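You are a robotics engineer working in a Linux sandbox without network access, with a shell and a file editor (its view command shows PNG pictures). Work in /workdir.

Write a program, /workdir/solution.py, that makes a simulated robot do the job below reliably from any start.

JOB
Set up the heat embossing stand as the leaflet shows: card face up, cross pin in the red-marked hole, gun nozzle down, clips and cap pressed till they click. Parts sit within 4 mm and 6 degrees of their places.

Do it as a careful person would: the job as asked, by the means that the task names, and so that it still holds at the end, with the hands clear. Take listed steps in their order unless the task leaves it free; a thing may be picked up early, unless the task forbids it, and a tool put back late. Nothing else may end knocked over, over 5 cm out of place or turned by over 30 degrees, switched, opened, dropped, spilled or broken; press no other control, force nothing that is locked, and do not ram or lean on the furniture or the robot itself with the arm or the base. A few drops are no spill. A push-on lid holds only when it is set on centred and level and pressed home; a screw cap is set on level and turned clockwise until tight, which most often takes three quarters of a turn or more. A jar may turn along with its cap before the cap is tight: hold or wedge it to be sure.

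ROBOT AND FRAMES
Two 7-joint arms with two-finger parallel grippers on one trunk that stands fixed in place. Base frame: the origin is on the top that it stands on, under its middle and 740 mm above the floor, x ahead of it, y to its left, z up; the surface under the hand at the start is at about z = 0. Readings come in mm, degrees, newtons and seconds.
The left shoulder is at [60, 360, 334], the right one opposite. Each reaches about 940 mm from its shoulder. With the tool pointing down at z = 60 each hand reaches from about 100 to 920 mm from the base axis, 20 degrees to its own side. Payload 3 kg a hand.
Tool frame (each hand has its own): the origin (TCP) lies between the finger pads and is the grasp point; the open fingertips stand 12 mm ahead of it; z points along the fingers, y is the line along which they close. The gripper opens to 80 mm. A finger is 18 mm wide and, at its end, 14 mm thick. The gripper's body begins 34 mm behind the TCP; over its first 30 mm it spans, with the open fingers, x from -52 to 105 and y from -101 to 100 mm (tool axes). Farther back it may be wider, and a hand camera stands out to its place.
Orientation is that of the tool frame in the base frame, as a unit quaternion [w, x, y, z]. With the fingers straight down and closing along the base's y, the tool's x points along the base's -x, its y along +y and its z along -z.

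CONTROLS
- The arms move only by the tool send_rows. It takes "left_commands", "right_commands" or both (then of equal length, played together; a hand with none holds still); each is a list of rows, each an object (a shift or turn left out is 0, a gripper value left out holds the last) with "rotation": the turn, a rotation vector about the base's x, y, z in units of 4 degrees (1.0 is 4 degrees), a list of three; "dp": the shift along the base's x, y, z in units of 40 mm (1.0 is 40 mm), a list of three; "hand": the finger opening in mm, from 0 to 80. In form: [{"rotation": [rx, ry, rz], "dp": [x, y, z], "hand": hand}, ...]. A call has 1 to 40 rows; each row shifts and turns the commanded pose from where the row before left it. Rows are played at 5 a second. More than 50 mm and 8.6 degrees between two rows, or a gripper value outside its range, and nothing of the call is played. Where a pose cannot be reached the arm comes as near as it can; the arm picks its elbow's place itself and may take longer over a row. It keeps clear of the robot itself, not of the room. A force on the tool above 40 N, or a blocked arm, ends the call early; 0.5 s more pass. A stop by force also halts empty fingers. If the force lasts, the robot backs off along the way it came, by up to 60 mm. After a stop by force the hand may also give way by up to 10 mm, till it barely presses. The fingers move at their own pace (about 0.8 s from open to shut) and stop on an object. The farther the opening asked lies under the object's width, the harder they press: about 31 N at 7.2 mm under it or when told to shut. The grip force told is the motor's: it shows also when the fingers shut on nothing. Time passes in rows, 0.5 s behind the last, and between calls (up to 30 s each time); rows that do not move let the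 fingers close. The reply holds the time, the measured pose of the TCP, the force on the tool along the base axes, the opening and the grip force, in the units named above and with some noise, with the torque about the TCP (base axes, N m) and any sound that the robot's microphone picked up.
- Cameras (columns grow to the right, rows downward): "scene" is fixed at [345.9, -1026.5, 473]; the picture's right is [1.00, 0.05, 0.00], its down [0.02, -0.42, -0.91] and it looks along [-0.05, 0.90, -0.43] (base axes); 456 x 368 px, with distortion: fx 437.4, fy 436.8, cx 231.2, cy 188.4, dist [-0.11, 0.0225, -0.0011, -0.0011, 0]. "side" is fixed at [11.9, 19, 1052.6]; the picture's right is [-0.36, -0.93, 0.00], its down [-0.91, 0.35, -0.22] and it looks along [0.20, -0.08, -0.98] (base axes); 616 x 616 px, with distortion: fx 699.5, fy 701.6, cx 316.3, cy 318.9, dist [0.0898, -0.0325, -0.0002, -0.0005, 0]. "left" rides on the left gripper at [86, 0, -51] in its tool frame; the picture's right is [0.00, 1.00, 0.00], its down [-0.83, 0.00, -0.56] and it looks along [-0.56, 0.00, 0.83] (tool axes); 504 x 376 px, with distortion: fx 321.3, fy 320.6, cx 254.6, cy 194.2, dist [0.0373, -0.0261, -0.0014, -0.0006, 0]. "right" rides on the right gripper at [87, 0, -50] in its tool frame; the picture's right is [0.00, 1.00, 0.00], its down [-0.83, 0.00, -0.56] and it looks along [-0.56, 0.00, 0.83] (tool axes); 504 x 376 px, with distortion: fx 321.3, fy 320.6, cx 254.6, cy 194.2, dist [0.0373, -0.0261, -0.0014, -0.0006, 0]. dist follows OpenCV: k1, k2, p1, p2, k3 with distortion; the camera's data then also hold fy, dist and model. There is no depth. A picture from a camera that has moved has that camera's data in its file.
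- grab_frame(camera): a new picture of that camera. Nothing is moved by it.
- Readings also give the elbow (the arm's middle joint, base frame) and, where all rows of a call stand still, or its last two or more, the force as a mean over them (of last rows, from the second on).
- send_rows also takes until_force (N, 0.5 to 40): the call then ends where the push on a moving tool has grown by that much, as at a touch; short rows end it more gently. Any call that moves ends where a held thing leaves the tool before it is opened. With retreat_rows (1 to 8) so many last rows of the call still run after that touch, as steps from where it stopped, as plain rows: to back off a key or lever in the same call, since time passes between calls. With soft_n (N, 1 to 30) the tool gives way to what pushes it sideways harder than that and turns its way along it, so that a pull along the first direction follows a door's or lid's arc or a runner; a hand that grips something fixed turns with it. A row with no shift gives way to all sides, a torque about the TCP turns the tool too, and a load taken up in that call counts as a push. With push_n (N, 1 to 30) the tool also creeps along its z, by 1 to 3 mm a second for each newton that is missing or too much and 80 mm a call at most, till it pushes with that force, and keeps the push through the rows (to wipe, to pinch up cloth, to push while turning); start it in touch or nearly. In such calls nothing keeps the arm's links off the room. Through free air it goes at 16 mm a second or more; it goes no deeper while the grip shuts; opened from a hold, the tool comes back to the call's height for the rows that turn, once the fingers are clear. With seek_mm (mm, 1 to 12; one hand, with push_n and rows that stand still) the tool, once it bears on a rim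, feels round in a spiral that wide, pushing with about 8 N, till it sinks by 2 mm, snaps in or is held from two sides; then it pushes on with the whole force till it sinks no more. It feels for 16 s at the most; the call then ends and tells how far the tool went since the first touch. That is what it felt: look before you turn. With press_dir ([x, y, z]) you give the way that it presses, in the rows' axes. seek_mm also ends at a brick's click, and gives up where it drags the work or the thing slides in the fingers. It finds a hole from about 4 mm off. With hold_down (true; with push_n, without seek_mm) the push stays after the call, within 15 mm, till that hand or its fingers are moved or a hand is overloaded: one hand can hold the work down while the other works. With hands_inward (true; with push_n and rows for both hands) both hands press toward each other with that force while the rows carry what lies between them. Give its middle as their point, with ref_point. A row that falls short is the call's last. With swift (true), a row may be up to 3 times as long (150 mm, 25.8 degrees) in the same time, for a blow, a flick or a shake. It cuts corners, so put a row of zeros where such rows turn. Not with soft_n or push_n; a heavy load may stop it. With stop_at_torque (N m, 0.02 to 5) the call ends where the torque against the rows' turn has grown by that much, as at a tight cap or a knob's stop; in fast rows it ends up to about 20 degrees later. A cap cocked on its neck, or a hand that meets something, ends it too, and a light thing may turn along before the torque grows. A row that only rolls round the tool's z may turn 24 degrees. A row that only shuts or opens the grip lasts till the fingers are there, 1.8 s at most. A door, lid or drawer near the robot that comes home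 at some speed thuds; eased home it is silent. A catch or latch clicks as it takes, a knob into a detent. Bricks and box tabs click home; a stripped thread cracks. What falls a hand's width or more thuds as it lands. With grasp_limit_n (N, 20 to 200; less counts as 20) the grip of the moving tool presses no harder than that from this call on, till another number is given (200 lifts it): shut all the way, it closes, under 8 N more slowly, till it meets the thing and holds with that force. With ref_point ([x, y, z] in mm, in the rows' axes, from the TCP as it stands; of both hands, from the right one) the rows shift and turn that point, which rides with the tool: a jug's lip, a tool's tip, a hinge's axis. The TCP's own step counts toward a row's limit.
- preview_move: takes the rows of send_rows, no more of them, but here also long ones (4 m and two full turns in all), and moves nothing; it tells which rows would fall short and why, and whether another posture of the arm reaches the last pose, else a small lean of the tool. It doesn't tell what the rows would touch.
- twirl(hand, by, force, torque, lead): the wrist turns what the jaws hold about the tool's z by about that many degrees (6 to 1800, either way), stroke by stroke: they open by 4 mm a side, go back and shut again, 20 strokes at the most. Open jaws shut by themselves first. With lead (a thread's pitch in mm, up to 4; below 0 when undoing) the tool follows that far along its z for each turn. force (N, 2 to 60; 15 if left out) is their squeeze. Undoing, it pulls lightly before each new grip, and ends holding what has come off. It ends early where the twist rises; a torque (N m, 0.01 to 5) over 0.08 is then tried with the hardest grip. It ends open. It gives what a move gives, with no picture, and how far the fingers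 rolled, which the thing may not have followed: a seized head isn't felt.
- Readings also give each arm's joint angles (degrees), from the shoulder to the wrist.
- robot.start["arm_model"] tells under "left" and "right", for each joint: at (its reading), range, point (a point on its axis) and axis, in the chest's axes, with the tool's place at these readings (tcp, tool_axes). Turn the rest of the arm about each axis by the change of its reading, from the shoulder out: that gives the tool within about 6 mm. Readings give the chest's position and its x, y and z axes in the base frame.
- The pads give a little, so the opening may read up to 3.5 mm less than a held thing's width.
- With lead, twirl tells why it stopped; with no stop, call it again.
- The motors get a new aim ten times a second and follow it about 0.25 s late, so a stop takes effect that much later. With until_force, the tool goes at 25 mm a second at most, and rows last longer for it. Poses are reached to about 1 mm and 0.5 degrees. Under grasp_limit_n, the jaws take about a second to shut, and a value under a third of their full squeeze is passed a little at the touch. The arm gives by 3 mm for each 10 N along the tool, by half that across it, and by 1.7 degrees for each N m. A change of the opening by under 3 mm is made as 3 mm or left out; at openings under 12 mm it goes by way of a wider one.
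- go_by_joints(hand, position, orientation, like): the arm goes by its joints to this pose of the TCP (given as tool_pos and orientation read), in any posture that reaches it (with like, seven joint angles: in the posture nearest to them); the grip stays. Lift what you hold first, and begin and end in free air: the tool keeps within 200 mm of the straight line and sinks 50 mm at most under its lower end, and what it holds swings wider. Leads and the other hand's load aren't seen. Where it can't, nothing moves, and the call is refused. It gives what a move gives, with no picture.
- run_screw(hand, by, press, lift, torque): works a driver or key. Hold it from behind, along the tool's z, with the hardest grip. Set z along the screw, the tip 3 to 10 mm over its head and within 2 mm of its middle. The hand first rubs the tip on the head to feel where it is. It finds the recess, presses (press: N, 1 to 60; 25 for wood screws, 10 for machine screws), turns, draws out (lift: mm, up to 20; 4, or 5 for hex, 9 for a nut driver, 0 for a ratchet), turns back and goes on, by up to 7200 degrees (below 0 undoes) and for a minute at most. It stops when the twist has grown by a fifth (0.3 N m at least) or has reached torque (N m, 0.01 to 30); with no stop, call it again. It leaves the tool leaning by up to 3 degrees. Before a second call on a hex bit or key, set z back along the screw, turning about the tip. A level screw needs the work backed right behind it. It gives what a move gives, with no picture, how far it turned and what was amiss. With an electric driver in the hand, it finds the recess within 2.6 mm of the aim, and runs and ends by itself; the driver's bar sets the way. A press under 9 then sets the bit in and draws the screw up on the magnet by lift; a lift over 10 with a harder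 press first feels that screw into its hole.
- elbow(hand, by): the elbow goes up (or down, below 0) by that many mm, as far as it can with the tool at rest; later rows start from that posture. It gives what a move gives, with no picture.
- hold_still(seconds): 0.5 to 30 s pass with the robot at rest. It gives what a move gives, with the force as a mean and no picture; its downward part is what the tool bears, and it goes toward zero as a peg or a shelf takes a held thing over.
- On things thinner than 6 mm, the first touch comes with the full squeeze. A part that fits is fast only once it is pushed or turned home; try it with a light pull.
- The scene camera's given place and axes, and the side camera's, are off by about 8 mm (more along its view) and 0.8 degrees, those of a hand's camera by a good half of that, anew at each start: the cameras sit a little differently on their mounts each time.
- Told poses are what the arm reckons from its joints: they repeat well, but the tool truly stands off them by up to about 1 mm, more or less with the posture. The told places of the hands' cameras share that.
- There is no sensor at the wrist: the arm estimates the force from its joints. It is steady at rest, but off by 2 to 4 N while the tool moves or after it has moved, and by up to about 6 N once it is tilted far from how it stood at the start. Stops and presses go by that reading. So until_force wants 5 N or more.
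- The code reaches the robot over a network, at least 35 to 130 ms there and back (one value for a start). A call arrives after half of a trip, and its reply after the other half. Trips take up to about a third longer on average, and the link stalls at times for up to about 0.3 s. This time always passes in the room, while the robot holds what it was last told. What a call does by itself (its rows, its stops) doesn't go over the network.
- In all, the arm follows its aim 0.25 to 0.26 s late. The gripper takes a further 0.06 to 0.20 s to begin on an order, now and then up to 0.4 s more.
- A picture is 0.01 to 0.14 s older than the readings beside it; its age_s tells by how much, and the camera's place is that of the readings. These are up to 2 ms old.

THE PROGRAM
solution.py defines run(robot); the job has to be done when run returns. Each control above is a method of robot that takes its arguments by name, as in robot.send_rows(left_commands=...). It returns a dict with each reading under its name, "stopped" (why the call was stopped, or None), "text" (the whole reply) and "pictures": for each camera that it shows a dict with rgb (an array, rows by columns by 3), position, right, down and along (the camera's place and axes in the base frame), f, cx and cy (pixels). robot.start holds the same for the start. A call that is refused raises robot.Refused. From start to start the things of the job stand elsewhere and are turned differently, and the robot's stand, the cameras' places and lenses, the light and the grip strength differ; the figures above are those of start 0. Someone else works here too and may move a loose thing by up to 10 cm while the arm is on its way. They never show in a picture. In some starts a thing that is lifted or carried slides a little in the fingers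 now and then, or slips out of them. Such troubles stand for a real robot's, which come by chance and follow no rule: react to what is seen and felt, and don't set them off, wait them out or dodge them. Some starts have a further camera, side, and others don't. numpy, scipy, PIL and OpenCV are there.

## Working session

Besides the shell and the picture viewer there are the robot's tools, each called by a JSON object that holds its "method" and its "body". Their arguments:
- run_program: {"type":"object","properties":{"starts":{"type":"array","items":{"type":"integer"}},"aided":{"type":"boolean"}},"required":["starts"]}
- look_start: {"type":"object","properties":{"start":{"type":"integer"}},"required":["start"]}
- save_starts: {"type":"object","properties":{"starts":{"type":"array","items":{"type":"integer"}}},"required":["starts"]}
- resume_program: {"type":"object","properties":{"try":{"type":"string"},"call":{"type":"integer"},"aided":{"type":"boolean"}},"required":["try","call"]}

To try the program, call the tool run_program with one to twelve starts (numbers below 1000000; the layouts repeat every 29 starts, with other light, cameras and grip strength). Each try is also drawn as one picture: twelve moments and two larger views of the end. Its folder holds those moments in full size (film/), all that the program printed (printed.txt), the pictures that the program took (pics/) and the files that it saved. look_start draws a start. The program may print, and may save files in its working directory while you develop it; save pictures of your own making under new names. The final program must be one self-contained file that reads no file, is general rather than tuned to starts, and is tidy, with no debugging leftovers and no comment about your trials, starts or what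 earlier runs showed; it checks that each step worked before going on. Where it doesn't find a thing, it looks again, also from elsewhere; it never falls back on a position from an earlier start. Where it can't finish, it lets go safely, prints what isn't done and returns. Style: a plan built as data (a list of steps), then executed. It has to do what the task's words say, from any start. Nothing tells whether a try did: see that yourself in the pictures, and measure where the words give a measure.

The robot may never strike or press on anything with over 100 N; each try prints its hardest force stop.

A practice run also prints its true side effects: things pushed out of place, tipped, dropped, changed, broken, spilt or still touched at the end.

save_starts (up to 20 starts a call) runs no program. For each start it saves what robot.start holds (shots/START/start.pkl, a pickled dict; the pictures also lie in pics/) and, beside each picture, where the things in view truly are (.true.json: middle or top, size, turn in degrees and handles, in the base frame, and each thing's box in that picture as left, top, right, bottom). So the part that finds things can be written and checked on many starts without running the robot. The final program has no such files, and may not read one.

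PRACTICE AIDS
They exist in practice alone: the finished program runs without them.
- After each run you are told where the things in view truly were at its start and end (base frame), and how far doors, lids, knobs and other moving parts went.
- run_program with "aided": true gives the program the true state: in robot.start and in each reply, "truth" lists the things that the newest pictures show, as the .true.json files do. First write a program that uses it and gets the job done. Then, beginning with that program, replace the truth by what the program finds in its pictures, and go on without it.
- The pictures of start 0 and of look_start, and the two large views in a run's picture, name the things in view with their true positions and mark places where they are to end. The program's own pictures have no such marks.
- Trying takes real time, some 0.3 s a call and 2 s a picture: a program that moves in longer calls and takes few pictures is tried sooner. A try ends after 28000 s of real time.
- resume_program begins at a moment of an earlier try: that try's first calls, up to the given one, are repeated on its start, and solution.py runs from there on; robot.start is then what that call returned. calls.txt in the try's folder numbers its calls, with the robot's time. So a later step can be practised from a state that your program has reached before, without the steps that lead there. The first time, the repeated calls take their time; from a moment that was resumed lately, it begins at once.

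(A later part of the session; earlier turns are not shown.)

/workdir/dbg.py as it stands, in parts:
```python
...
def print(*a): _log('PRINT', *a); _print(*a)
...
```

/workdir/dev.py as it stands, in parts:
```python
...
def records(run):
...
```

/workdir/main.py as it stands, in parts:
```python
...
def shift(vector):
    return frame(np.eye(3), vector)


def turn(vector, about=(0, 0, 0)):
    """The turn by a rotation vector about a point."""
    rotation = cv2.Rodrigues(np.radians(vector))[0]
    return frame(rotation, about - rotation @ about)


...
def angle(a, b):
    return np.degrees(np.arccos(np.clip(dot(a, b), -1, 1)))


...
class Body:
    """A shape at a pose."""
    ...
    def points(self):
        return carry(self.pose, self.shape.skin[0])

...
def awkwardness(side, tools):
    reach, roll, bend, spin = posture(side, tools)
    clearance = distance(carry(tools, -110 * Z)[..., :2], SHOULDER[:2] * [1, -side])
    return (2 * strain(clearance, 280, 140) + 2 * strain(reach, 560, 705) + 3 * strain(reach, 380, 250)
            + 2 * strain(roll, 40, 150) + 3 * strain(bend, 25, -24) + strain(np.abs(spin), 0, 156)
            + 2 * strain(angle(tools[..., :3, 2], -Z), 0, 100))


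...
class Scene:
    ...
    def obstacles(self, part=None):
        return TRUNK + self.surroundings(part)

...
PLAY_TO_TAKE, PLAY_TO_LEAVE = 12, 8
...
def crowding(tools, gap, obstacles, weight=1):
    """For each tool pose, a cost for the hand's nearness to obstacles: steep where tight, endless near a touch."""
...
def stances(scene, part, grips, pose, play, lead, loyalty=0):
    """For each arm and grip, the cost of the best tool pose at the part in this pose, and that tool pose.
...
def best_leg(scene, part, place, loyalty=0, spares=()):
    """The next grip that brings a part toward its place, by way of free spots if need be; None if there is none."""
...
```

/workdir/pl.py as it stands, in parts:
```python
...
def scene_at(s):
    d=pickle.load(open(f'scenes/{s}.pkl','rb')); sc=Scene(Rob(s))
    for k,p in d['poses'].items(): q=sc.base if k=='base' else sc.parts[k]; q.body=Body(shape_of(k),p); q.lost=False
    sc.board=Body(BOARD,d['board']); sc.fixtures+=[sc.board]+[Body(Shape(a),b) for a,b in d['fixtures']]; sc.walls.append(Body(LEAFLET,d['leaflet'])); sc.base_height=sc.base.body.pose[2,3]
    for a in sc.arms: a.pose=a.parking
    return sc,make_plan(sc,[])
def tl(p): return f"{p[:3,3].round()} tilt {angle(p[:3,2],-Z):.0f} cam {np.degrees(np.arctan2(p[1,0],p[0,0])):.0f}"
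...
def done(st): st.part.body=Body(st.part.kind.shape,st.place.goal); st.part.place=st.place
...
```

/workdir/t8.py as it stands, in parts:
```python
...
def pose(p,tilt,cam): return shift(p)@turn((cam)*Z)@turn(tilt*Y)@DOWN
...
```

```bash
cd /workdir && cat src/g_planning.py; grep -n "FOUND =\|CONFIRMED =\|CLEAR =\|FOUND,\ " src/*.py | head
```

```text
# ---------------------------------------------------------------- planning grips and paths

STAND_OFF = 45
PLAY_TO_TAKE, PLAY_TO_LEAVE = 12, 8
BERTH = 8
HEADROOM = 14
MIDDLE = 370
REGRIP, MAKESHIFT, TIGHT = 6, 12, 20


@dataclass(eq=False)
class Place:
    """Where a part goes: its pose on a host, and from how far it goes there along which of its own axes.

    The hand aims beyond the pose and is content within the slack; it then presses on by the preload, or till
    the part clicks. The leeway says how far off the part may be measured, across its way and along it.
    A part that bears others is never drawn out again.
    """
    host: Part
    pose: np.ndarray
    travel: float = 15
    way: tuple = (0, 0, -1)
    clicks: bool = False
    bears: bool = False
    slack: float = 1.8
    beyond: float = 2
    preload: float = 0
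    stride: float = 1.5
    leeway: tuple = (3.2, 3.2)

    @property
    def goal(self):
        return self.host.body.pose @ self.pose if self.host else self.pose

    @property
    def direction(self):
        return self.goal[:3, :3] @ self.way

    def offset(self, part):
        """How far the part's middle is off, across the way and along it."""
        off = carry(inverse(self.goal), part.body.middle) - part.kind.shape.middle
        return np.linalg.norm(np.cross(off, self.way)), off @ self.way

    def holds(self, part, grace=0):
        """Whether the part, as last measured, sits here; the grace widens the leeway."""
        off = inverse(self.goal) @ part.body.pose
        spin = np.degrees(np.arctan2(off[1, 0], off[0, 0]))
        return (all(np.abs(self.offset(part)) - grace < self.leeway) and angle(off[:3, 2], Z) < 2 + self.leeway[0]
                and np.abs((spin - np.array(part.kind.spins) + 180) % 360 - 180).min() < 5.1)

    def on_way(self, part):
        """Whether the part is somewhere on the last straight stretch to this place."""
        aside, along = self.offset(part)
        return aside < 8 and -self.travel < along < 10


def resting_place(pose):
    return Place(None, pose, way=tuple(-pose[2, :3]))


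@dataclass(eq=False)
class Leg:
    """One grip on a part: the arm, the tool's pose where it takes the part, and where it leaves it."""
    arm: Arm
    taking: np.ndarray
    leaving: np.ndarray
    grip: Grip
    place: Place


def room(tools, points, needs, obstacles, enough=20):
    """For each tool pose, the room to spare round each point that rides on the tool, up to enough."""
    spots = carry(np.reshape(tools, (-1, 4, 4)), points).reshape(-1, 3)
    reach = enough + needs.max()
    gaps = np.full(len(spots), reach, float)
    for body in obstacles:
        close = body.close(spots, reach)
        if len(close):
            gaps[close] = np.minimum(gaps[close], body.gap(spots[close]))
    return gaps.reshape(-1, len(points)) - needs


def crowding(tools, gap, obstacles, weight=1):
    """For each tool pose, a cost for the hand's nearness to obstacles: steep where tight, endless near a touch."""
    points, needs = hand_points(round(gap))
    costs = np.full(len(tools), np.inf)
    likely = np.flatnonzero(room(tools, points[::23], 0.3 * needs[::23], obstacles, 1).min(1) >= 0)
    for some in np.array_split(likely, len(likely) // 100 + 1):
        spare = room(tools[some], points, needs, obstacles, 8)
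        costs[some] = (weight * strain(spare[:, needs > 2].min(1).clip(0), 8, -1)
                       + 8 * np.sqrt(strain((-spare / needs).max(1), 0, 0.7)))
    return costs


def strikes(tool, obstacles):
    """Whether the palm or the wrist would touch an obstacle."""
    points, needs = hand_points(0)
    return (room(tool, points, needs, obstacles) + needs)[0, needs > 3].min() < 0


def kinship(tools, other):
    """One for tool poses that equal the other, fading within some 20 degrees or 60 mm."""
    return np.exp(-np.square((tools - other) / [0.5, 0.5, 0.5, 60]).sum((-1, -2)))


def stances(scene, part, grips, pose, play, lead, loyalty=0):
    """For each arm and grip, the cost of the best tool pose at the part in this pose, and that tool pose.

    The hand must have room there, on its way off along the fingers, and where it is led in from; it should
    keep a wider berth of loose parts. Loyalty is the rebate for a pose that the hand already stands before.
    """
    spins = np.array([turn(spin * Z) for spin in part.kind.spins])
    tools = pose @ spins @ np.array([grip.pose for grip in grips])[:, None]
    widths = np.array([[grip.width] for grip in grips])
    costs = np.array([awkwardness(arm.side, tools) for arm in scene.arms])
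    for cost, arm in zip(costs, scene.arms):
        cost -= loyalty * kinship(tools, backed(arm.pose, -STAND_OFF))
        for failed in arm.shunned:
            cost += 3 * kinship(tools, failed) + 15 * kinship(tools, failed) ** 25
    around = scene.obstacles(part)
    everything = around + [Body(part.kind.shape, pose)]
    checks = [(tools, play, everything, 1, np.inf),
              (backed(tools, STAND_OFF / 2), play, everything, 0, np.inf),
              (backed(tools, STAND_OFF), play, everything, 0, np.inf),
              (shift(lead) @ tools, play, around, 0.3, np.inf),
              (tools, play + BERTH, [other.body for other in scene.loose(part)], 0, 2.5)]
    for width, (moved, opening, obstacles, weight, most) in itertools.product(np.unique(widths), checks):
        usable = np.isfinite(costs).any(0) & (widths == width)
        costs[:, usable] += np.minimum(crowding(moved[usable], width + opening, obstacles, weight), most)
    return costs.min(2), tools[np.arange(len(tools)), np.argmin(costs, 2)]


def free_places(scene, part):
    """Ways to set a part down on the two emptiest spots of the board."""
    low, high = BOARD.bounds
    spots = carry(scene.board.pose, patch(np.arange(low[0] + 50, high[0] - 40, 15),
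                                          np.arange(low[1] + 50, high[1] - 40, 15), [high[2]]))
    things = [body for body in scene.obstacles(part) if body not in (TABLE, scene.board)]
    space = np.min([body.gap(spots + 8 * Z) for body in things], 0).clip(0, 130)
    space += 0.25 * np.minimum(spots[:, 0], 330) - 0.05 * np.abs(spots[:, 1])
    places = []
    for _ in range(2):
        spot = spots[np.argmax(space)]
        space[distance(spots, spot) < 150] = -np.inf
        for lean in [lean for lean in part.kind.lies + part.kind.tips if lean < 180]:
            for yaw in range(0, 360, 360 if lean == 0 and len(part.kind.spins) > 2 else 45):
                pose = shift(spot) @ turn(yaw * Z) @ turn(lean * Y) @ shift(-part.kind.shape.middle)
                body = set_on([scene.board], Body(part.kind.shape, pose))
                if min(thing.gap(body.points).min() for thing in things) > 10:
                    places.append(resting_place(body.pose))
    return places


def best_leg(scene, part, place, loyalty=0, spares=()):
    """The next grip that brings a part toward its place, by way of free spots if need be; None if there is none."""
    grips = [*part.kind.grips, *spares]

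    def leaving(place):
        return stances(scene, part, grips, place.goal, PLAY_TO_LEAVE, -place.travel * place.direction)

    def joint(a, b):
        return a[0] + b[0] + [grip.cost for grip in grips]

    start, end = stances(scene, part, grips, part.body.pose, PLAY_TO_TAKE, 20 * Z, loyalty), leaving(place)
    end[0][:, len(part.kind.grips):] += MAKESHIFT * bool(place.host)
    options = [(joint(start, end), end, place)]
    if options[0][0].min() > REGRIP + start[0].min():
        spots = {spot: leaving(spot) for spot in free_places(scene, part)}
        last = {spot: joint(there, end).min() + REGRIP for spot, there in spots.items()}
        for spot, there in spots.items():
            rest = min([last[spot]] + [joint(there, spots[other]).min() + REGRIP + last[other] for other in spots])
            options.append((joint(start, there) + rest, there, spot))
    costs, there, place_next = min(options, key=lambda option: option[0].min())
    if costs.min() > TIGHT and part.kind.spares and not spares:
        return best_leg(scene, part, place, loyalty, part.kind.spares)
    if np.isinf(costs.min()):
        return None
    index = np.unravel_index(np.argmin(costs), costs.shape)
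    return Leg(scene.arms[index[0]], start[1][index], there[1][index], grips[index[1]], place_next)


def open_ground(scene, part, place):
    """The part where a short, straight drag past all else would leave it fit to be gripped; None if none does."""
    floors, things, start = scene.floors(part), scene.obstacles(part), part.body
    flat = levelled(start, part.kind.lies)

    def clearance(points):
        return min(thing.gap(points).min() for thing in things)

    goals, least = {}, min(clearance(start.points + 2 * Z), 1) - 1
    for heading in range(0, 360, 15):
        for length in range(5, 96, 5):
            stroke = turn(heading * Z)[:3, 0] * length
            if clearance(start.points + stroke + 2 * Z) < least:
                break
            goal = set_on(floors, flat.moved(shift(stroke)))
            level = np.ptp(floor_height(floors, goal.points)) == 0
            if level and length % 15 == 0 and start.middle[2] < goal.middle[2] + 30:
                space = min(thing.gap(goal.points).min() for thing in things if thing not in (TABLE, scene.board))
                goals[goal] = 0.2 * length - min(space, 30)
    return next((goal for goal in sorted(goals, key=goals.get)[:6]
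                 if best_leg(scene.without([part]), replace(part, body=goal), place)), None)


def upright(tool):
    return turn(swing(tool[:3, 2], -Z), tool[:3, 3]) @ tool


def through(poses, length=45):
    return [pose for a, b in zip(poses, poses[1:]) for pose in line(a, b, length)]


def crossing(side, start, end, pull, erect):
    """Poses from start to end, pulled toward the middle of the worktop and with the hand erect if asked."""
    poses = sweep(side, start, end)
    if erect:
        poses = line(start, upright(start)) + sweep(side, upright(start), upright(end)) + line(upright(end), end)
    shares = pull * np.sin(np.pi * np.arange(1, len(poses) + 1) / len(poses))
    return [shift(share * (MIDDLE - carry(pose, -110 * Z)[0]) * X) @ pose for share, pose in zip(shares, poses)]


def routes(scene, arm, start, end, gap, part=None, in_hand=None):
    """Paths up, across and down, each as low as the things on the way allow, the straighter ones first."""
    hand = points, needs = hand_points(round(gap))
    if part:
        load = carry(in_hand, part.kind.shape.skin[0])
        points, needs = np.vstack([points, load]), np.r_[needs, [3] * len(load)]
    obstacles, things = scene.obstacles(part), scene.things(part)
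    direct = line(start, end, 8, 3)
    if len(direct) < 4 and room(direct, points, needs, obstacles).min() >= 0:
        yield line(start, end)
    least = min(0, room([start, end], *hand, obstacles).min()) - 1.5
    for erect, pull in itertools.product((False, True), (0, 0.5, 1)):
        for height in np.arange(min(start[2, 3], end[2, 3]), 500, 20):
            up, over = (shift(max(height - pose[2, 3], 0) * Z) @ pose for pose in (start, end))
            across = [up] + crossing(arm.side, up, over, pull, erect)
            if room(across, points, needs, things).min() < HEADROOM:
                continue
            probes = through(across, 16)
            if (room(probes, points, needs, things).min() >= HEADROOM
                    and room(probes, points, needs, TRUNK + scene.walls).min() >= least):
                if room(line(start, up, 8) + line(over, end, 8), *hand, obstacles).min() >= least:
                    yield through([start] + across + [end])
                break


src/d_finding.py:4:FOUND, CONFIRMED, CLEAR = 0.36, 0.42, 0.65grep: warning: stray \ before white space
```

```bash
cd /workdir && grep -n "STOPPED\|PRINT" runs/061_start198/log.txt | cut -c1-230; echo; grep -n "STOPPED\|PRINT\|find" runs/061_start200/log.txt | cut -c1-230 | tail -22
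```

```text
40:[119 168] PRINT plant clip 22 132 90
41:[123 175] PRINT Trying again, as the first clip has left the fingers.
49:[156 226] STOPPED stopped in row 13 (left hand): the force on the tool passed its limit at 50 N (the readings are from after the stop); the commanded pose is now the measured one
50:[158 232] STOPPED stopped in row 27 (left hand): the force on the tool passed its limit at 40 N (the readings are from after the stop); the commanded pose is now the measured one
51:[160 237] PRINT plant clip -77 -21 0
52:[164 243] PRINT Trying again, as the first clip has left the fingers.
179:[412 732] PRINT plant pot -29 115 90
180:[416 739] PRINT Trying again, as the gold pot has left the fingers.
187:[442 778] PRINT plant pot 4 -58 35.44064783253221
188:[446 785] PRINT Trying again, as the gold pot has left the fingers.
215:[504 886] PRINT plant pot -93 39 0
216:[508 893] PRINT Trying again, as the gold pot has left the fingers.
260:[604 1023] PRINT The stand is set up.

144:[560 740] PRINT Drawing the gold pot out to where it can be gripped.
145:[560 740] PRINT Trying again, as there is no room to put the fingers on the gold pot.
149:[560 740] find gold pot lost
150:[596 785] find gold pot e[-0.5 1.1 0.8] lean 88.0/87
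154:[596 785] find gold pot lost
155:[632 825] find gold pot e[0.7 1.2 0.8] lean 88.0/87
158:[632 825] PRINT Drawing the gold pot out to where it can be gripped.
159:[632 825] PRINT Trying again, as there is no room to put the fingers on the gold pot.
163:[632 825] find gold pot lost
164:[668 868] find gold pot e[-0.6 1.1 0.8] lean 88.0/87
168:[668 868] find gold pot lost
169:[704 909] find gold pot e[-0.5 0.6 0.8] lean 88.0/87
172:[704 909] PRINT Drawing the gold pot out to where it can be gripped.
173:[704 909] PRINT Trying again, as there is no room to put the fingers on the gold pot.
177:[704 909] find gold pot lost
179:[741 954] find gold pot e[-0.3 0.7 0.8] lean 88.0/87
183:[741 954] find gold pot lost
184:[777 995] find gold pot e[-0.3 0.9 0.8] lean 88.0/87
187:[777 995] PRINT Drawing the gold pot out to where it can be gripped.
188:[777 995] PRINT Trying again, as there is no room to put the fingers on the gold pot.
189:[777 995] PRINT Stopping, as the gold pot could not be brought to its place.
190:[777 995] PRINT Not done: stand the gold pot in its ring; stand the copper pot in its ring; stand the silver pot in its ring
```

```bash
cd /workdir && sed -n 40,56p runs/061_start198/log.txt | cut -c1-230; sed -n 130,160p runs/061_start200/log.txt | cut -c1-200; cat src/e_arm.py
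```

```text
[119 168] PRINT plant clip 22 132 90
[123 175] PRINT Trying again, as the first clip has left the fingers.
[130 184] joints right [33. -13. -29. 110. -6. 81. 5.] -> [1. -11. -1. 111. -0. 80. 0.] 1.8 s [560. -360. 470.]
[140 199] track base e[-0. -0.7 -2.5] lean 0.0/0 yaw 0.0/-90 0.59 |
[140 199] find first clip e[0. -0.8 -0. ] lean 0.0/0
[140 199] leg first clip left [403. 33. 28.] tilt 20 cam 100 -> [352. -119. 51.] tilt 20 cam 60 1.3s
[148 215] refine first clip e[-0.7 -0.6 -0. ] lean 0.0/0 0.64 4
[148 215] leg first clip left [402. 33. 28.] tilt 20 cam 100 -> [352. -119. 51.] tilt 20 cam 60 1.3s
[154 223] shut 16.8 [31. 30. 14. 127. -27. 44. -12.] [458. 12. 42. -25.]
[156 226] STOPPED stopped in row 13 (left hand): the force on the tool passed its limit at 50 N (the readings are from after the stop); the commanded pose is now the measured one
[158 232] STOPPED stopped in row 27 (left hand): the force on the tool passed its limit at 40 N (the readings are from after the stop); the commanded pose is now the measured one
[160 237] PRINT plant clip -77 -21 0
[164 243] PRINT Trying again, as the first clip has left the fingers.
[176 258] track base e[-1.4 -0.6 -0.2] lean 0.0/0 yaw 0.1/-90 0.76 |
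[176 258] find first clip e[-1.1 -0.6 1.4] lean 180.0/180
[176 258] leg first clip right [269. -120. 31.] tilt 40 cam 158 -> [434. 205. 31.] tilt 21 cam -172 STAGE 30.5s
[176 258] leg first clip right [269. -120. 31.] tilt 40 cam 158 -> [434. 205. 31.] tilt 21 cam -172 STAGE 31.6s
[487 654] PRINT Trying again, as there is no room to put the fingers on the gold pot.
[487 654] track base e[0.4 0.9 -1.8] lean 0.0/0 yaw -0.0/-90 0.00 |
[487 654] confirm NO gold pot e[-0.5 1.1 0.8] lean 88.0/87 0.00
[487 654] track base e[0.4 0.9 -1.8] lean 0.0/0 yaw -0.0/-90 0.00 |
[487 654] find gold pot lost
[490 670] joints right [26. -12. -24. 110. -5. 81. 4.] -> [1. -11. -1. 111. -0. 80. 0.] 1.7 s [560. -360. 470.]
[524 700] find gold pot e[-0.4 0.4 0.8] lean 88.0/87
[524 700] track base e[0.4 0.9 -1.8] lean 0.0/0 yaw -0.0/-90 0.00 |
[524 700] confirm NO gold pot e[-0.4 0.4 0.8] lean 88.0/87 0.00
[524 700] track base e[0.4 0.9 -1.8] lean 0.0/0 yaw -0.0/-90 0.00 |
[524 700] find gold pot lost
[560 740] find gold pot e[-0.3 0.7 0.8] lean 88.0/87
[560 740] leg gold pot left [694. 274. 17.] tilt 10 cam 178 -> [444. 285. 26.] tilt 20 cam -179 STAGE 3.3s
[560 740] leg gold pot left [694. 274. 17.] tilt 10 cam 178 -> [444. 285. 26.] tilt 20 cam -179 STAGE 4.0s
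[560 740] PRINT Drawing the gold pot out to where it can be gripped.
[560 740] PRINT Trying again, as there is no room to put the fingers on the gold pot.
[560 740] track base e[0.4 0.9 -1.8] lean 0.0/0 yaw -0.0/-90 0.00 |
[560 740] confirm NO gold pot e[-0.3 0.7 0.8] lean 88.0/87 0.00
[560 740] track base e[0.4 0.9 -1.8] lean 0.0/0 yaw -0.0/-90 0.00 |
[560 740] find gold pot lost
[596 785] find gold pot e[-0.5 1.1 0.8] lean 88.0/87
[596 785] track base e[0.4 0.9 -1.8] lean 0.0/0 yaw -0.0/-90 0.00 |
[596 785] confirm NO gold pot e[-0.5 1.1 0.8] lean 88.0/87 0.00
[596 785] track base e[0.4 0.9 -1.8] lean 0.0/0 yaw -0.0/-90 0.00 |
[596 785] find gold pot lost
[632 825] find gold pot e[0.7 1.2 0.8] lean 88.0/87
[632 825] leg gold pot left [695. 275. 17.] tilt 20 cam -179 -> [444. 285. 26.] tilt 20 cam -179 STAGE 3.1s
[632 825] leg gold pot left [695. 275. 17.] tilt 20 cam -179 -> [444. 285. 26.] tilt 20 cam -179 STAGE 3.7s
[632 825] PRINT Drawing the gold pot out to where it can be gripped.
[632 825] PRINT Trying again, as there is no room to put the fingers on the gold pot.
[632 825] track base e[0.4 0.9 -1.8] lean 0.0/0 yaw -0.0/-90 0.00 |
# ---------------------------------------------------------------- moving an arm

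def posture(side, tools):
    """For tool poses, about how an arm with its elbow up stands: its reach and its three wrist joints."""
    shoulder, axis = SHOULDER * [1, side, 1], tools[..., :3, 2]
    flange = wrist = tools[..., :3, 3] - 212 * axis
    for _ in range(4):
        out, reach = unit(wrist - shoulder), distance(wrist, shoulder)
        normal = unit(np.cross(Z, out))
        droop = (np.arccos(np.clip((reach ** 2 + 47600) / (786 * reach), -1, 1)) + 0.21)[..., None]
        forearm = np.cos(droop) * out - np.sin(droop) * np.cross(out, normal)
        back = unit(dot(forearm, axis)[..., None] * axis - forearm + 0.7 * np.cross(normal, axis))
        wrist = flange + 88 * back
    spin = side * np.degrees(np.arctan2(dot(back, tools[..., :3, 1]), dot(back, tools[..., :3, 0])))
    bend = np.degrees(np.arctan2(-dot(forearm, back), dot(forearm, axis)))
    return reach, angle(np.cross(axis, back), normal), bend, (spin + 225) % 360 - 180


def strain(value, easy, limit):
    """Nothing while a value is easy, rising to one at its limit, and endless beyond."""
    share = np.maximum((value - easy) / (limit - easy), 0)
    return np.where(share > 1, np.inf, share ** 2)


def awkwardness(side, tools):
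    reach, roll, bend, spin = posture(side, tools)
    clearance = distance(carry(tools, -110 * Z)[..., :2], SHOULDER[:2] * [1, -side])
    return (2 * strain(clearance, 280, 140) + 2 * strain(reach, 560, 705) + 3 * strain(reach, 380, 250)
            + 2 * strain(roll, 40, 150) + 3 * strain(bend, 25, -24) + strain(np.abs(spin), 0, 156)
            + 2 * strain(angle(tools[..., :3, 2], -Z), 0, 100))


def line(start, end, length=45, degrees=8, twist=0):
    """Poses from start to end in even steps, with so many whole extra turns about the tool's z."""
    bow = swing(start[:3, 2], end[:3, 2])
    roll = turn_between(turn(bow) @ start, end) @ end[:3, 2] + 360 * twist
    count = int(max(distance(start[:3, 3], end[:3, 3]) / length, np.hypot(np.linalg.norm(bow), roll) / degrees)) + 1
    return [frame((turn(share * bow) @ start @ turn(share * roll * Z))[:3, :3],
                  start[:3, 3] + share * (end[:3, 3] - start[:3, 3])) for share in np.arange(1, count + 1) / count]


def sweep(side, start, end):
    """The line from start to end that keeps the last joint of the wrist within its range."""
    def excursion(poses):
        return np.abs(np.unwrap(posture(side, np.array([start] + poses))[3], period=360)).max()

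    return min((line(start, end, twist=twist) for twist in (0, 1, -1)), key=excursion)


def backed(tool, length):
    return tool @ shift(-length * Z)


class Linkage:
    """The joints of an arm, as the robot describes them."""

    def __init__(self, start, name):
        self.model = {key: np.array(value, float) for key, value in start["arm_model"][name].items()}
        self.chest = frame(np.transpose(start["chest axes"]), start["chest position"])

    def stand(self, joints):
        """The axis of each joint, a point on each axis, and the tool's pose."""
        model, pose, axes, points = self.model, self.chest, [], []
        for axis, point, change in zip(model["axis"], model["point"], joints - model["at"]):
            axes.append(pose[:3, :3] @ axis)
            points.append(carry(pose, point))
            pose = pose @ turn(change * axis, point)
        return np.array(axes), np.array(points), pose @ frame(model["tool_axes"].T, model["tcp"])

    def forearm(self, joints, poses):
        """Points from elbow to wrist at each pose of a path, which the arm follows by the least turning.

        None if a joint would pass its range or whip round: there is no telling where the elbow goes then.
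        """
        low, high = self.model["range"].T
        track = []
        for pose in poses:
            before = joints
            for _ in range(3):
                axes, points, tool = self.stand(joints)
                rates = np.c_[np.radians(np.cross(axes, tool[:3, 3] - points)), axes].T
                joints = joints + np.linalg.pinv(rates) @ np.r_[pose[:3, 3] - tool[:3, 3], turn_between(tool, pose)]
            if np.abs(joints - before).max() > 28 or np.maximum(low - joints, joints - high).max() > 6:
                return None
            track.append(np.linspace(points[3], points[4], len(FOREARM)))
        return np.array(track)


class Arm:
    """One arm with its hand and camera."""

    def __init__(self, robot, name):
        self.robot, self.name, self.side, self.linkage = robot, name, SIDES[name], Linkage(robot.start, name)
        self.mount, self.load, self.span, self.clicks, self.shunned = Mount(), None, 0, 0, []
        self.parking = frame(DOWN[:3, :3], [560, 360 * self.side, 470])
        self.bias, self.sightings = np.zeros(3), np.c_[np.diag([0.15] * 3 + [0.05] * 3), np.zeros(6)]
        self.read(robot.start)
        self.view(robot.start)

    def read(self, reply):
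        w, x, y, z = reply[self.name + "_orientation"]
        self.pose = frame(Rotation.from_quat([x, y, z, w]).as_matrix(), reply[self.name + "_tool_pos"] + self.bias)
        self.gap = reply[self.name + "_finger_gap"]
        self.elbow, self.joints = np.array(reply[self.name + "_elbow"]), np.array(reply[self.name + "_joint angles"])
        return reply

    def view(self, reply):
        """The reply's picture.

        The told places of camera and tool disagree by a bias in the base frame and by a shift that turns with
        the hand; least squares over all pictures tell the two apart.
        """
        view, told = View(reply["pictures"][self.name], self.gap, self.mount), shift(-self.bias) @ self.pose
        nominal = told @ CAMERA
        self.sightings = np.r_[self.sightings, np.c_[np.eye(3), nominal[:3, :3], view.told[:3, 3] - nominal[:3, 3]]]
        self.bias, self.mount.told = np.split(np.linalg.lstsq(self.sightings[:, :6], self.sightings[:, 6])[0], 2)
        self.pose = shift(self.bias) @ told
        return view

    def look(self):
        self.send([{}] * 2)
        return self.view(self.robot.grab_frame(camera=self.name))

    def rows(self, poses):
        return [{"dp": ((b[:3, 3] - a[:3, 3]) / 40).tolist(), "rotation": (turn_between(a, b) / 4).tolist()}
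                for a, b in zip([self.pose] + poses, poses)]

    def send(self, rows, **options):
        """Play rows; tell whether the call was stopped."""
        try:
            reply = self.read(self.robot.send_rows(**{self.name + "_commands": rows}, **options))
        except self.robot.Refused as refusal:
            raise Trouble(f"the {self.name} arm refused a move ({refusal})") from refusal
        self.clicks += any(sound in str(reply.get("heard")) for sound in ("snap", "click"))
        if self.load and self.gap < max(self.span - 6, 1):
            part, self.load = self.load, None
            body = Body(part.kind.shape, self.pose @ part.in_hand)
            part.body, part.lost = body.moved(shift((20 - body.middle[2]) * Z)), True
            raise Trouble(f"the {part.name} has left the fingers")
        return reply["stopped"] is not None

    def reaches(self, poses, obstacles):
        """Whether the arm can follow these poses from where it is, with its forearm clear of the obstacles."""
        track = self.linkage.forearm(self.joints, [self.pose] + poses)
        if track is None:
            return False
        spare = np.min([body.gap(track.reshape(-1, 3)) for body in obstacles], 0).reshape(len(track), -1) - FOREARM
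        if (spare < np.minimum(spare[0] - 10, 0)).any():
            return False
        rows = self.rows(poses[::-len(poses) // 39][::-1])
        try:
            reply = self.robot.preview_move(**{self.name + "_commands": rows})
        except self.robot.Refused:
            return False
        return not any("would fall short" in key for key in reply)

    def follow(self, poses, opening=None):
        """Go through free air."""
        rows = self.rows(poses)
        if opening:
            rows[0]["hand"] = float(opening)
        for first in range(0, len(rows), 40):
            if self.send(rows[first:first + 40]):
                raise Trouble(f"the {self.name} arm was stopped on its way")
        if not near(self.pose, poses[-1], 4, 2) and near(self.pose, poses[-1], 30, 10):
            self.send(self.rows(line(self.pose, poses[-1], 10)) + [{}])
        if not near(self.pose, poses[-1], 6, 3):
            raise Trouble(f"the {self.name} arm fell short")

    def raise_elbow(self):
        """The elbow swivels aside from move to move; bring it back over the line from shoulder to wrist."""
        shoulder = SHOULDER * [1, self.side, 1]
        if abs((self.elbow - shoulder) @ unit(np.cross(Z, carry(self.pose, -212 * Z) - shoulder))) > 70:
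            with suppress(self.robot.Refused):
                self.read(self.robot.elbow(hand=self.name, by=300))

    def untwist(self):
        """At the parking pose, undo the twist that the joints have gathered."""
        if np.abs(self.joints - PARKED_JOINTS).max() > 25:
            with suppress(self.robot.Refused):
                self.read(self.robot.go_by_joints(hand=self.name, position=self.parking[:3, 3].tolist(),
                                                  orientation=[0, 0, 1, 0], like=PARKED_JOINTS))

    def settle(self, pose, tip):
        """Come to rest at a pose close by, as exactly as the arm can at this point of the tool's frame."""
        for within in np.arange(0.4, 0.9, 0.07):
            if near(self.pose @ shift(tip), pose @ shift(tip), within, within):
                return
            if self.send(self.rows(line(self.pose, pose, 4, 2)) + [{}], until_force=12):
                return

    def feel(self, pose, step=2.0, force=7):
        """Go straight toward a pose till something is touched; tell whether it was."""
        return self.send(self.rows(line(self.pose, pose, max(step, distance(self.pose[:3, 3], pose[:3, 3]) / 39))),
                         until_force=force)

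    def wiggle(self, axes):
        """Bear lightly along the third axis and circle a little, so that a part held up on a rim drops in."""
        pressed = shift(2 * axes[:, 2]) @ self.pose
        self.send(self.rows([shift(radius * axes @ [np.cos(phase), np.sin(phase), 0])
                             @ turn(0.6 * radius * np.sin(1.5 * phase) * axes[:, 2], pressed[:3, 3]) @ pressed
                             for radius in (0.7, 1.4) for phase in np.arange(10) * np.pi / 5] + [pressed]),
                  until_force=20)

    def press(self, direction, step=1.0):
        """Push along a direction till a click is heard or the force stops the arm, then ease off."""
        start, clicks = self.pose, self.clicks
        for depth in np.arange(2 * step, 24, 2 * step):
            if self.send([{"dp": (step / 40 * direction).tolist()}] * 2):
                return
            if self.clicks > clicks:
                break
        lead = depth - (self.pose[:3, 3] - start[:3, 3]) @ direction
        self.send([{"dp": (-lead / 40 * direction).tolist()}, {}])

    def open(self, opening):
        self.load = None
        self.send([{"hand": float(min(opening, 80))}] + [{}] * 2)

    def shut(self, squeeze=200):
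        self.send([{"hand": 0.0}] + [{}] * 3, grasp_limit_n=squeeze)

    def aimed(self, point, heading, tilt, length):
        """The tool pose that shows a point in the middle of the picture, from so far."""
        tool = turn(heading * Z) @ turn(tilt * Y) @ DOWN
        return shift(point - carry(tool @ CAMERA, length * Z)) @ tool
```

```bash
cd /workdir && sed -n 60,190p src/b_shapes.py; cat pl.py | head -30; cat dr.py | head -40
```

```text
    @cached_property
    def in_hand(self):
        return inverse(self.pose)


def across(width, points, tilts, backs=(0,), headings=(0,), cost=0):
    """Grips that close across a part's z, tilted from it and drawn back; earlier entries of a list are better."""
    return [Grip(shift(point) @ turn(heading * Z) @ turn(tilt * Y) @ DOWN @ shift(-back * Z), width,
                 cost + 0.25 * first + 0.3 * second + 0.015 * abs(abs(tilt) - tilts[0]))
            for first, point in enumerate(points) for second, back in enumerate(backs)
            for tilt in tilts for heading in headings]


def end_to_end(length, backs=(0,)):
    """Grips that close on the two ends of a round part."""
    return [Grip(shift(length / 2 * Z) @ turn(roll * X) @ shift(-back * Z), length, 1 + 0.3 * rank)
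            for rank, back in enumerate(backs) for roll in (90, -90)]


def both_ways(*tilts):
    return [sign * tilt for tilt in tilts for sign in (1, -1)[:1 + (tilt != 0)]]


def on_axis(*heights):
    return [(0, 0, height) for height in heights]


@dataclass(eq=False)
class Kind:
    """A sort of part.

    It is laid out at one of its leans, perhaps on a rest, and looks the same after any of its spins.
    Dropped, it may also lie at one of its falls; let go at one of its tips, it settles upright.
    Its spare grips get it out of tight spots. In the stand it may have play and sag.
    """
    shape: Shape
    leans: tuple
    grips: list
    spares: list = ()
    spins: tuple = (0,)
    falls: tuple = ()
    tips: tuple = ()
    squeeze: float = 200
    dig: float = 0
    rest: Shape = None
    play: tuple = None
    sags: tuple = (0,)

    @property
    def lies(self):
        return self.leans + self.falls


SQUARE = range(0, 360, 90)
SIDEWAYS = both_ways(90, 78, 102, 66, 114, 54, 126)
KINDS = {
    "gun": Kind(
        GUN, (90,), across(46, on_axis(105, 115, 95), both_ways(*range(90, 54, -5)), (0, 3)),
        across(46, on_axis(80, 135, 60, 160), SIDEWAYS, (0, 6)), ROUND, rest=RAILS),
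    "holder": Kind(
        HOLDER, (0,), [grip for heading, cost in ((180, 0), (0, 2)) for grip in across(
            13.5, [(-31, 0, z) for z in (15, 17, 19)], both_ways(*range(0, 46, 5)), (0,), (heading,), cost)],
        across(30.5, on_axis(28, 35), both_ways(0, 15, 30, 45), (0,), SQUARE)
        + across(54, [(-HOLDER_REACH, 0, z) for z in (16, 20)], both_ways(0, 20, 40), (0,), range(0, 360, 20)),
        play=(0.5, 0.5, 0.5, 0.7, 1.5, 2)),
    "card": Kind(
        CARD, (0,), [grip for tilt, back in ((0, 0), (12, 1.7), (24, 2.8)) for grip in across(
            54, [(0, y, 13.1) for y in both_ways(0, 12, 23, 33)], both_ways(tilt), (back,), (90, 270), tilt / 25)],
        squeeze=20, dig=2.6, rest=RIBS),
    "tile": Kind(
        TILE, (0,), across(56, [(0, y, 13.7) for y in both_ways(0, 10, 18, 27, 34)], both_ways(*range(0, 49, 8)),
                           (0, 1, 2, 3.5), (90, 270)), spins=(0, 180)),
    "column": Kind(
        COLUMN, (0, 90), across(20, on_axis(136), both_ways(*range(0, 91, 10)), (0,), SQUARE),
        across(20, on_axis(136, 110, 80, 50, 20), SIDEWAYS + both_ways(44), (4, 7), SQUARE),
        rest=BLOCK, play=(0.6, 0.6, 0.01, 0.01, 0.01, 1.5), sags=(0, 0.6, 1.2, 1.8, 2.4)),
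    "pin": Kind(
        PIN, (90,), across(18, on_axis(8, 6), [130, 137, 123, 116, 90, -90], (5, 6.5, 8, 9.5)),
        across(18, on_axis(8, 3, 13), SIDEWAYS, (7, 10)) + across(5.6, on_axis(27, 37, 47), SIDEWAYS, (4, 6), cost=1)
        + end_to_end(56, (4, 6)), range(0, 360, 5), (0,), rest=CHOCKS),
    "clip": Kind(
        CLIP, (0,), across(18, on_axis(17, 19, 21), both_ways(*range(0, 61, 10))),
        across(18, on_axis(15, 13), both_ways(*range(0, 70, 4)), (5, 8))
        + across(34, on_axis(1.5), both_ways(*range(60, 181, 10)), (2, 6), cost=1), ROUND, (120, 180), (30, 48)),
    **{powder + " pot": Kind(
        POTS[powder], (0, 88), across(34, on_axis(31), both_ways(*range(0, 85, 6))),
        across(32, on_axis(14, 7), SIDEWAYS + both_ways(138, 150), (0, 6)) + end_to_end(37.6, (0, 8)),
        ROUND, (180,)) for powder in POWDERS},
    "cap": Kind(
        CAP, (0,), across(28, on_axis(14.5, 16.5, 18.5), both_ways(*range(0, 61, 10))),
        across(28, on_axis(10, 13), both_ways(*range(0, 70, 4)), (6, 9))
        + across(28, on_axis(5), both_ways(*range(70, 181, 10)), (3, 7)), ROUND, (90, 180), (30,))}

# ---------------------------------------------------------------- the robot and its room

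SIDES = {"left": 1, "right": -1}
SHOULDER = np.array([60, 360, 334])
PARKED_JOINTS = [0, 0, 0, 100, 0, 80, 0]
CAMERA = shift([86, 0, -50]) @ turn(-34.2 * Y) @ turn(90 * Z)
FINGERTIP = 12
FOREARM = np.array([145, 110, 80, 60])
PAD_CORNER = np.array([9.0, 9.35, 10.0])


def fingers(gap):
    """Both fingers in the tool frame."""
    return Shape([box(length, width, low, high, at=(0, side * (gap / 2 + out)))
                  for side in (1, -1) for length, width, out, low, high in (
                      (18, 14, 7, -7, FINGERTIP), (19, 13, 13.5, -20, -7), (21, 16, 18, -36, -20))])


PALM = Shape([box(48, 204, -60, -35), box(66, 204, -110, -60), box(28, 34, -86, -46, at=(-39, 0)),
              box(38, 28, -88, -48, at=(89, 0)), box(40, 20, -115, -74, at=(52, 0))])
WRIST = tube(110, -270, -110)
TABLE, *WALLS = [Body(Shape([prism]), np.eye(4)) for prism in (
    box(3000, 3000, -500, 0), box(1000, 3000, 0, 1000, at=(1245, 0)), box(3000, 1000, 0, 1000, at=(0, 1095)))]
TRUNK = [Body(Shape([prism]), np.eye(4)) for prism in (
    tube(108, 0, 76), box(164, 62, 76, 102, at=(-9, 0)), box(122, 52, 102, 1000, at=(-50, 0)),
    *(tube(204, 0, 420, at=SHOULDER[:2] * [1, side]) for side in SIDES.values()))]


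@cache
def hand_points(gap):
    """Points on the hand in the tool frame, and the room that each one needs."""
    tips = np.vstack([points for prism in fingers(gap).prisms for points in (prism.skin(7), prism.corners)])
    palm = np.vstack([prism.skin(14) for prism in PALM.prisms])
    palm, wrist = palm[(palm[:, 2] > -90) & (PALM.gap(palm) > -1)], WRIST.skin(30)
    return (np.vstack([tips, palm, wrist]),
            np.r_[np.interp(tips[:, 2], (-20, FINGERTIP), (3, 1)), [6] * len(palm), [12] * len(wrist)])

from dev import *
"offline planning on saved scenes"
class Rob:
    def __init__(s,n): s.start=pickle.load(open(f'shots/{n}/start.pkl','rb'))
main.ring_colours=lambda *a:POWDERS; main.red_hole=lambda sc:87
def scene_at(s):
    d=pickle.load(open(f'scenes/{s}.pkl','rb')); sc=Scene(Rob(s))
    for k,p in d['poses'].items(): q=sc.base if k=='base' else sc.parts[k]; q.body=Body(shape_of(k),p); q.lost=False
    sc.board=Body(BOARD,d['board']); sc.fixtures+=[sc.board]+[Body(Shape(a),b) for a,b in d['fixtures']]; sc.walls.append(Body(LEAFLET,d['leaflet'])); sc.base_height=sc.base.body.pose[2,3]
    for a in sc.arms: a.pose=a.parking
    return sc,make_plan(sc,[])
def tl(p): return f"{p[:3,3].round()} tilt {angle(p[:3,2],-Z):.0f} cam {np.degrees(np.arctan2(p[1,0],p[0,0])):.0f}"
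def legs(sc,st):
    "number of legs needed, 0 if none"
    for n in range(1,5):
        l=best_leg(sc,st.part,st.place)
        if not l: return 0
        st.part.body=Body(st.part.kind.shape,l.leaving@l.grip.in_hand)
        if l.place is st.place: return n
    return -1
def done(st): st.part.body=Body(st.part.kind.shape,st.place.goal); st.part.place=st.place
if __name__=='__main__':
  for s in map(int,sys.argv[1:]):
    sc,plan=scene_at(s); o=''; t=time.time()
    for st in plan:
        n=legs(sc,st); done(st)
        if n!=1: o+=f' {st.part.name}:{n}'
    print(s,o,f'{time.time()-t:.0f}s',flush=True)
from pl import *
rec,view=records('059_start186'); sc,plan=scene_at(186%29); r=rec[-1]
for k,b in r['bodies'].items(): (sc.base if k=='base' else sc.parts[k]).body=b
done(plan[0]); st=plan[1]; card=st.part
t=time.time(); print(best_leg(sc,card,st.place),time.time()-t)
t=time.time(); g=open_ground(sc,card,st.place); print(g and g.middle-card.body.middle,time.time()-t)
t=time.time(); g=open_ground(sc.without([sc.parts['gold pot']]),card,st.place); print(g and g.middle-card.body.middle,time.time()-t)
main.move=lambda sc,o,spot: (print('move',o.name,spot.goal[:3,3]),setattr(o,'body',Body(o.kind.shape,spot.goal)))
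main.drag=lambda sc,p,g: print('drag',g.middle-p.body.middle)
for _ in range(2): t=time.time(); make_room(sc,card,st.place); print(time.time()-t)
```

```bash
cd /workdir && ls runs/061_start200 runs/061_start200/film; grep -n "PRINT plant" -A3 runs/061_start200/log.txt | cut -c1-200
```

```text
runs/061_start200:
calls.txt
film
film.png
log.txt
pics
printed.txt
rec.pkl
solution.py

runs/061_start200/film:
00_0s.png
01_38s.png
02_87s.png
03_127s.png
04_185s.png
05_234s.png
06_329s.png
07_412s.png
08_566s.png
09_793s.png
10_881s.png
11_1008s.png
40:[117 168] PRINT plant clip -92 2 0
41-[121 174] PRINT Trying again, as the first clip has left the fingers.
42-[124 180] elbow right [-113. -237. 583.] -> [17. -346. 657.] [31. -18. 25. 144. -4. 70. -34.] tool moved 0.8
43-[136 195] track base e[0.9 1. -1.6] lean 0.0/0 yaw 0.1/-90 0.65 |
--
49:[151 220] PRINT plant clip -95 60 0
50-[155 226] PRINT Trying again, as the first clip has left the fingers.
51-[170 249] elbow left [-18. 334. 650.] -> [11. 348. 657.] [38. -18. 29. 148. 18. 50. 84.] tool moved 0.1
52-[172 250] track base e[0.6 1.6 -1.7] lean 0.0/0 yaw 0.0/-90 0.62 |
--
87:[252 364] PRINT plant pot 23 118 90
88-[256 371] PRINT Trying again, as the gold pot has left the fingers.
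89-[258 376] forecast off [26.8 293.9 652.1] [41. 314.1 657. ]
90-[272 396] track base e[0.4 0.9 -1. ] lean 0.0/0 yaw -0.0/-90 0.59 |
```

```bash
cd /workdir && export OMP_NUM_THREADS=1 OPENBLAS_NUM_THREADS=1; cat > t2.py <<'E'
from pl import *
rec,view=records('061_start200'); sc,plan=scene_at(200%29); r=rec[-1]
for k,b in r['bodies'].items(): (sc.base if k=='base' else sc.parts[k]).body=b
for s in plan[:4]: done(s)
st=[s for s in plan if s.part.name=='gold pot'][0]; p=st.part
print(p.body.pose, p.body.middle,[t for t in r['truth'] if 'gold' in t['name']])
g=p.kind.spares
c,t=stances(sc,p,g,p.body.pose,PLAY_TO_TAKE,20*Z); print(c.round(1))
for gr in g[-4:]:
  tools=p.body.pose@np.array([turn(s*Z) for s in p.kind.spins])@gr.pose
  ok=angle(tools[:,:3,2],-Z)<80
  print(np.c_[angle(tools[:,:3,2],-Z),tools[:,0,2],awkwardness(1,tools),crowding(tools,50,sc.obstacles(p)),crowding(tools,50,[p.body]),crowding(tools,50,sc.walls)][ok])
E
python3 t2.py
```

```text
[[  1.    -0.    -0.   223.85]
 [  0.     1.    -0.     7.16]
 [  0.     0.     1.     9.  ]
 [  0.     0.     0.     1.  ]] [223.85   7.16  27.8 ] [{'name': 'gold powder pot', 'centre': [733.0, 251.0, 16.0], 'size': [34.0, 34.0, 38.0], 'yaw': -178.0, 'tilt': 87, 'foot_top_z': [-6.0, 38.0]}, {'name': 'gold ribbon reel', 'centre': [646.0, -654.0, 30.0], 'size': [80.0, 76.0, 20.0], 'yaw': 90.0, 'tilt': 0, 'foot_top_z': [20.0, 40.0]}]
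[[inf inf inf inf inf inf inf inf inf inf inf inf inf inf inf inf inf inf inf inf inf inf inf inf inf inf inf inf inf inf inf inf inf inf inf inf inf inf inf inf inf inf inf inf inf inf inf inf inf
  inf inf inf inf inf inf inf inf inf inf inf inf inf inf inf inf inf inf inf inf inf inf inf inf inf inf inf]
 [inf inf inf inf inf inf inf inf inf inf inf inf inf inf inf inf inf inf inf inf inf inf inf inf inf inf inf inf inf inf inf inf inf inf inf inf inf inf inf inf inf inf inf inf inf inf inf inf inf
  inf inf inf inf inf inf inf inf inf inf inf inf inf inf inf inf inf inf inf inf inf inf inf inf inf inf inf]]
[]
[]
[]
[]
```

View /workdir/runs/061_start200/film/11_1008s.png

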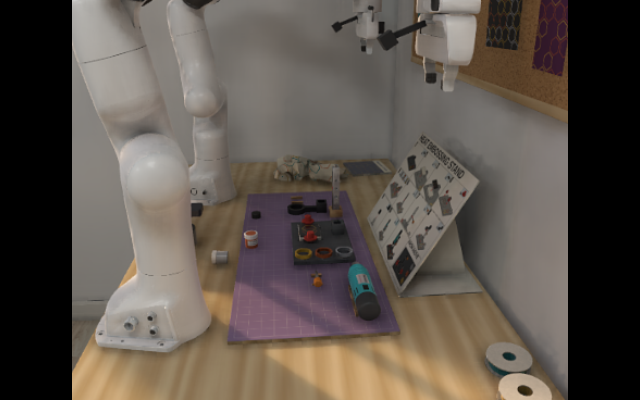

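```bash
cd /workdir && export OMP_NUM_THREADS=1 OPENBLAS_NUM_THREADS=1; sed -n 84,128p runs/061_start200/log.txt | cut -c1-170; cat > t2.py <<'E'
from pl import *
rec,view=records('061_start200'); sc,plan=scene_at(200%29); r=rec[-1]
for k,b in r['bodies'].items(): (sc.base if k=='base' else sc.parts[k]).body=b
for s in plan[:4]: done(s)
st=[s for s in plan if s.part.name=='gold pot'][0]; p=st.part
print(sc.walls[-1].points.min(0),sc.walls[-1].points.max(0))
for yaw in (90,75,105,45,0,180):
  for y in (251,330,420):
    p.body=Body(p.kind.shape,shift([733 if 60<yaw<120 else 728,y,17])@turn(yaw*Z)@turn(88*Y)@shift(-p.kind.shape.middle))
    l=best_leg(sc,p,st.place); print(yaw,y,l and tl(l.taking))
E
python3 t2.py
```

```text
[243 350] refine gold pot e[0.1 2.4 -0.2] lean 0.0/0 0.87 1
[243 350] leg gold pot left [224. 9. 40.] tilt 18 cam 90 -> [332. -135. 52.] tilt 18 cam 40 0.9s
[250 359] shut 33.8 [50. 19. 15. 145. -22. 35. -5.] [370. 8. 34. -17.]
[252 364] PRINT plant pot 23 118 90
[256 371] PRINT Trying again, as the gold pot has left the fingers.
[258 376] forecast off [26.8 293.9 652.1] [41. 314.1 657. ]
[272 396] track base e[0.4 0.9 -1. ] lean 0.0/0 yaw -0.0/-90 0.59 |
[272 396] find gold pot lost
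[283 420] elbow left [0. 307. 651.] -> [17. 332. 657.] [10. -20. 26. 140. 26. 89. 25.] tool moved 0.6
[307 441] find gold pot e[-0.5 0.9 0.8] lean 88.0/87
[307 441] track base e[0.4 0.9 -1.8] lean 0.0/0 yaw -0.0/-90 0.00 |
[307 441] confirm NO gold pot e[-0.5 0.9 0.8] lean 88.0/87 0.00
[307 441] track base e[0.4 0.9 -1.8] lean 0.0/0 yaw -0.0/-90 0.00 |
[307 441] find gold pot lost
[343 482] find gold pot e[-0.5 1. 0.8] lean 88.0/87
[343 482] leg gold pot left [694. 274. 17.] tilt 10 cam -180 -> [444. 285. 26.] tilt 20 cam -179 STAGE 3.3s
[343 482] leg gold pot left [694. 274. 17.] tilt 10 cam -180 -> [444. 285. 26.] tilt 20 cam -179 STAGE 3.9s
[343 482] PRINT Drawing the gold pot out to where it can be gripped.
[343 482] PRINT Trying again, as there is no room to put the fingers on the gold pot.
[343 482] track base e[0.4 0.9 -1.8] lean 0.0/0 yaw -0.0/-90 0.00 |
[343 482] confirm NO gold pot e[-0.5 1. 0.8] lean 88.0/87 0.00
[343 482] track base e[0.4 0.9 -1.8] lean 0.0/0 yaw -0.0/-90 0.00 |
[343 482] find gold pot lost
[379 526] find gold pot e[-0.4 0.7 0.8] lean 88.0/87
[379 526] track base e[0.4 0.9 -1.8] lean 0.0/0 yaw -0.0/-90 0.00 |
[379 526] confirm NO gold pot e[-0.4 0.7 0.8] lean 88.0/87 0.00
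[379 526] track base e[0.4 0.9 -1.8] lean 0.0/0 yaw -0.0/-90 0.00 |
[379 526] find gold pot lost
[415 567] find gold pot e[-0.6 0.7 0.8] lean 88.0/87
[415 567] leg gold pot left [693. 274. 17.] tilt 10 cam 179 -> [444. 285. 26.] tilt 20 cam -179 STAGE 3.6s
[415 567] leg gold pot left [693. 274. 17.] tilt 10 cam 179 -> [444. 285. 26.] tilt 20 cam -179 STAGE 4.3s
[415 567] PRINT Drawing the gold pot out to where it can be gripped.
[415 567] PRINT Trying again, as there is no room to put the fingers on the gold pot.
[415 567] track base e[0.4 0.9 -1.8] lean 0.0/0 yaw -0.0/-90 0.00 |
[415 567] confirm NO gold pot e[-0.6 0.7 0.8] lean 88.0/87 0.00
[415 567] track base e[0.4 0.9 -1.8] lean 0.0/0 yaw -0.0/-90 0.00 |
[415 567] find gold pot lost
[451 612] find gold pot e[-0.6 0.3 0.8] lean 88.0/87
[451 612] track base e[0.4 0.9 -1.8] lean 0.0/0 yaw -0.0/-90 0.00 |
[451 612] confirm NO gold pot e[-0.6 0.3 0.8] lean 88.0/87 0.00
[451 612] track base e[0.4 0.9 -1.8] lean 0.0/0 yaw -0.0/-90 0.00 |
[451 612] find gold pot lost
[487 654] find gold pot e[-0.5 1.1 0.8] lean 88.0/87
[487 654] leg gold pot left [694. 275. 17.] tilt 10 cam -179 -> [444. 285. 26.] tilt 20 cam -179 STAGE 3.6s
[487 654] leg gold pot left [694. 275. 17.] tilt 10 cam -179 -> [444. 285. 26.] tilt 20 cam -179 STAGE 4.3s
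[ 517.32 -321.34  -35.65] [733.07 121.95 270.88]
90 251 None
90 330 None
90 420 None
75 251 None
75 330 None
75 420 None
105 251 None
105 330 None
105 420 None
45 251 None
45 330 None
45 420 None
0 251 [714. 250.  22.] tilt 28 cam 176
0 330 [714. 330.  22.] tilt 26 cam 180
0 420 [714. 421.  22.] tilt 28 cam -176
180 251 [716. 251.  17.] tilt 28 cam 180
180 330 [716. 330.  17.] tilt 28 cam 180
180 420 [716. 420.  17.] tilt 28 cam 180
```

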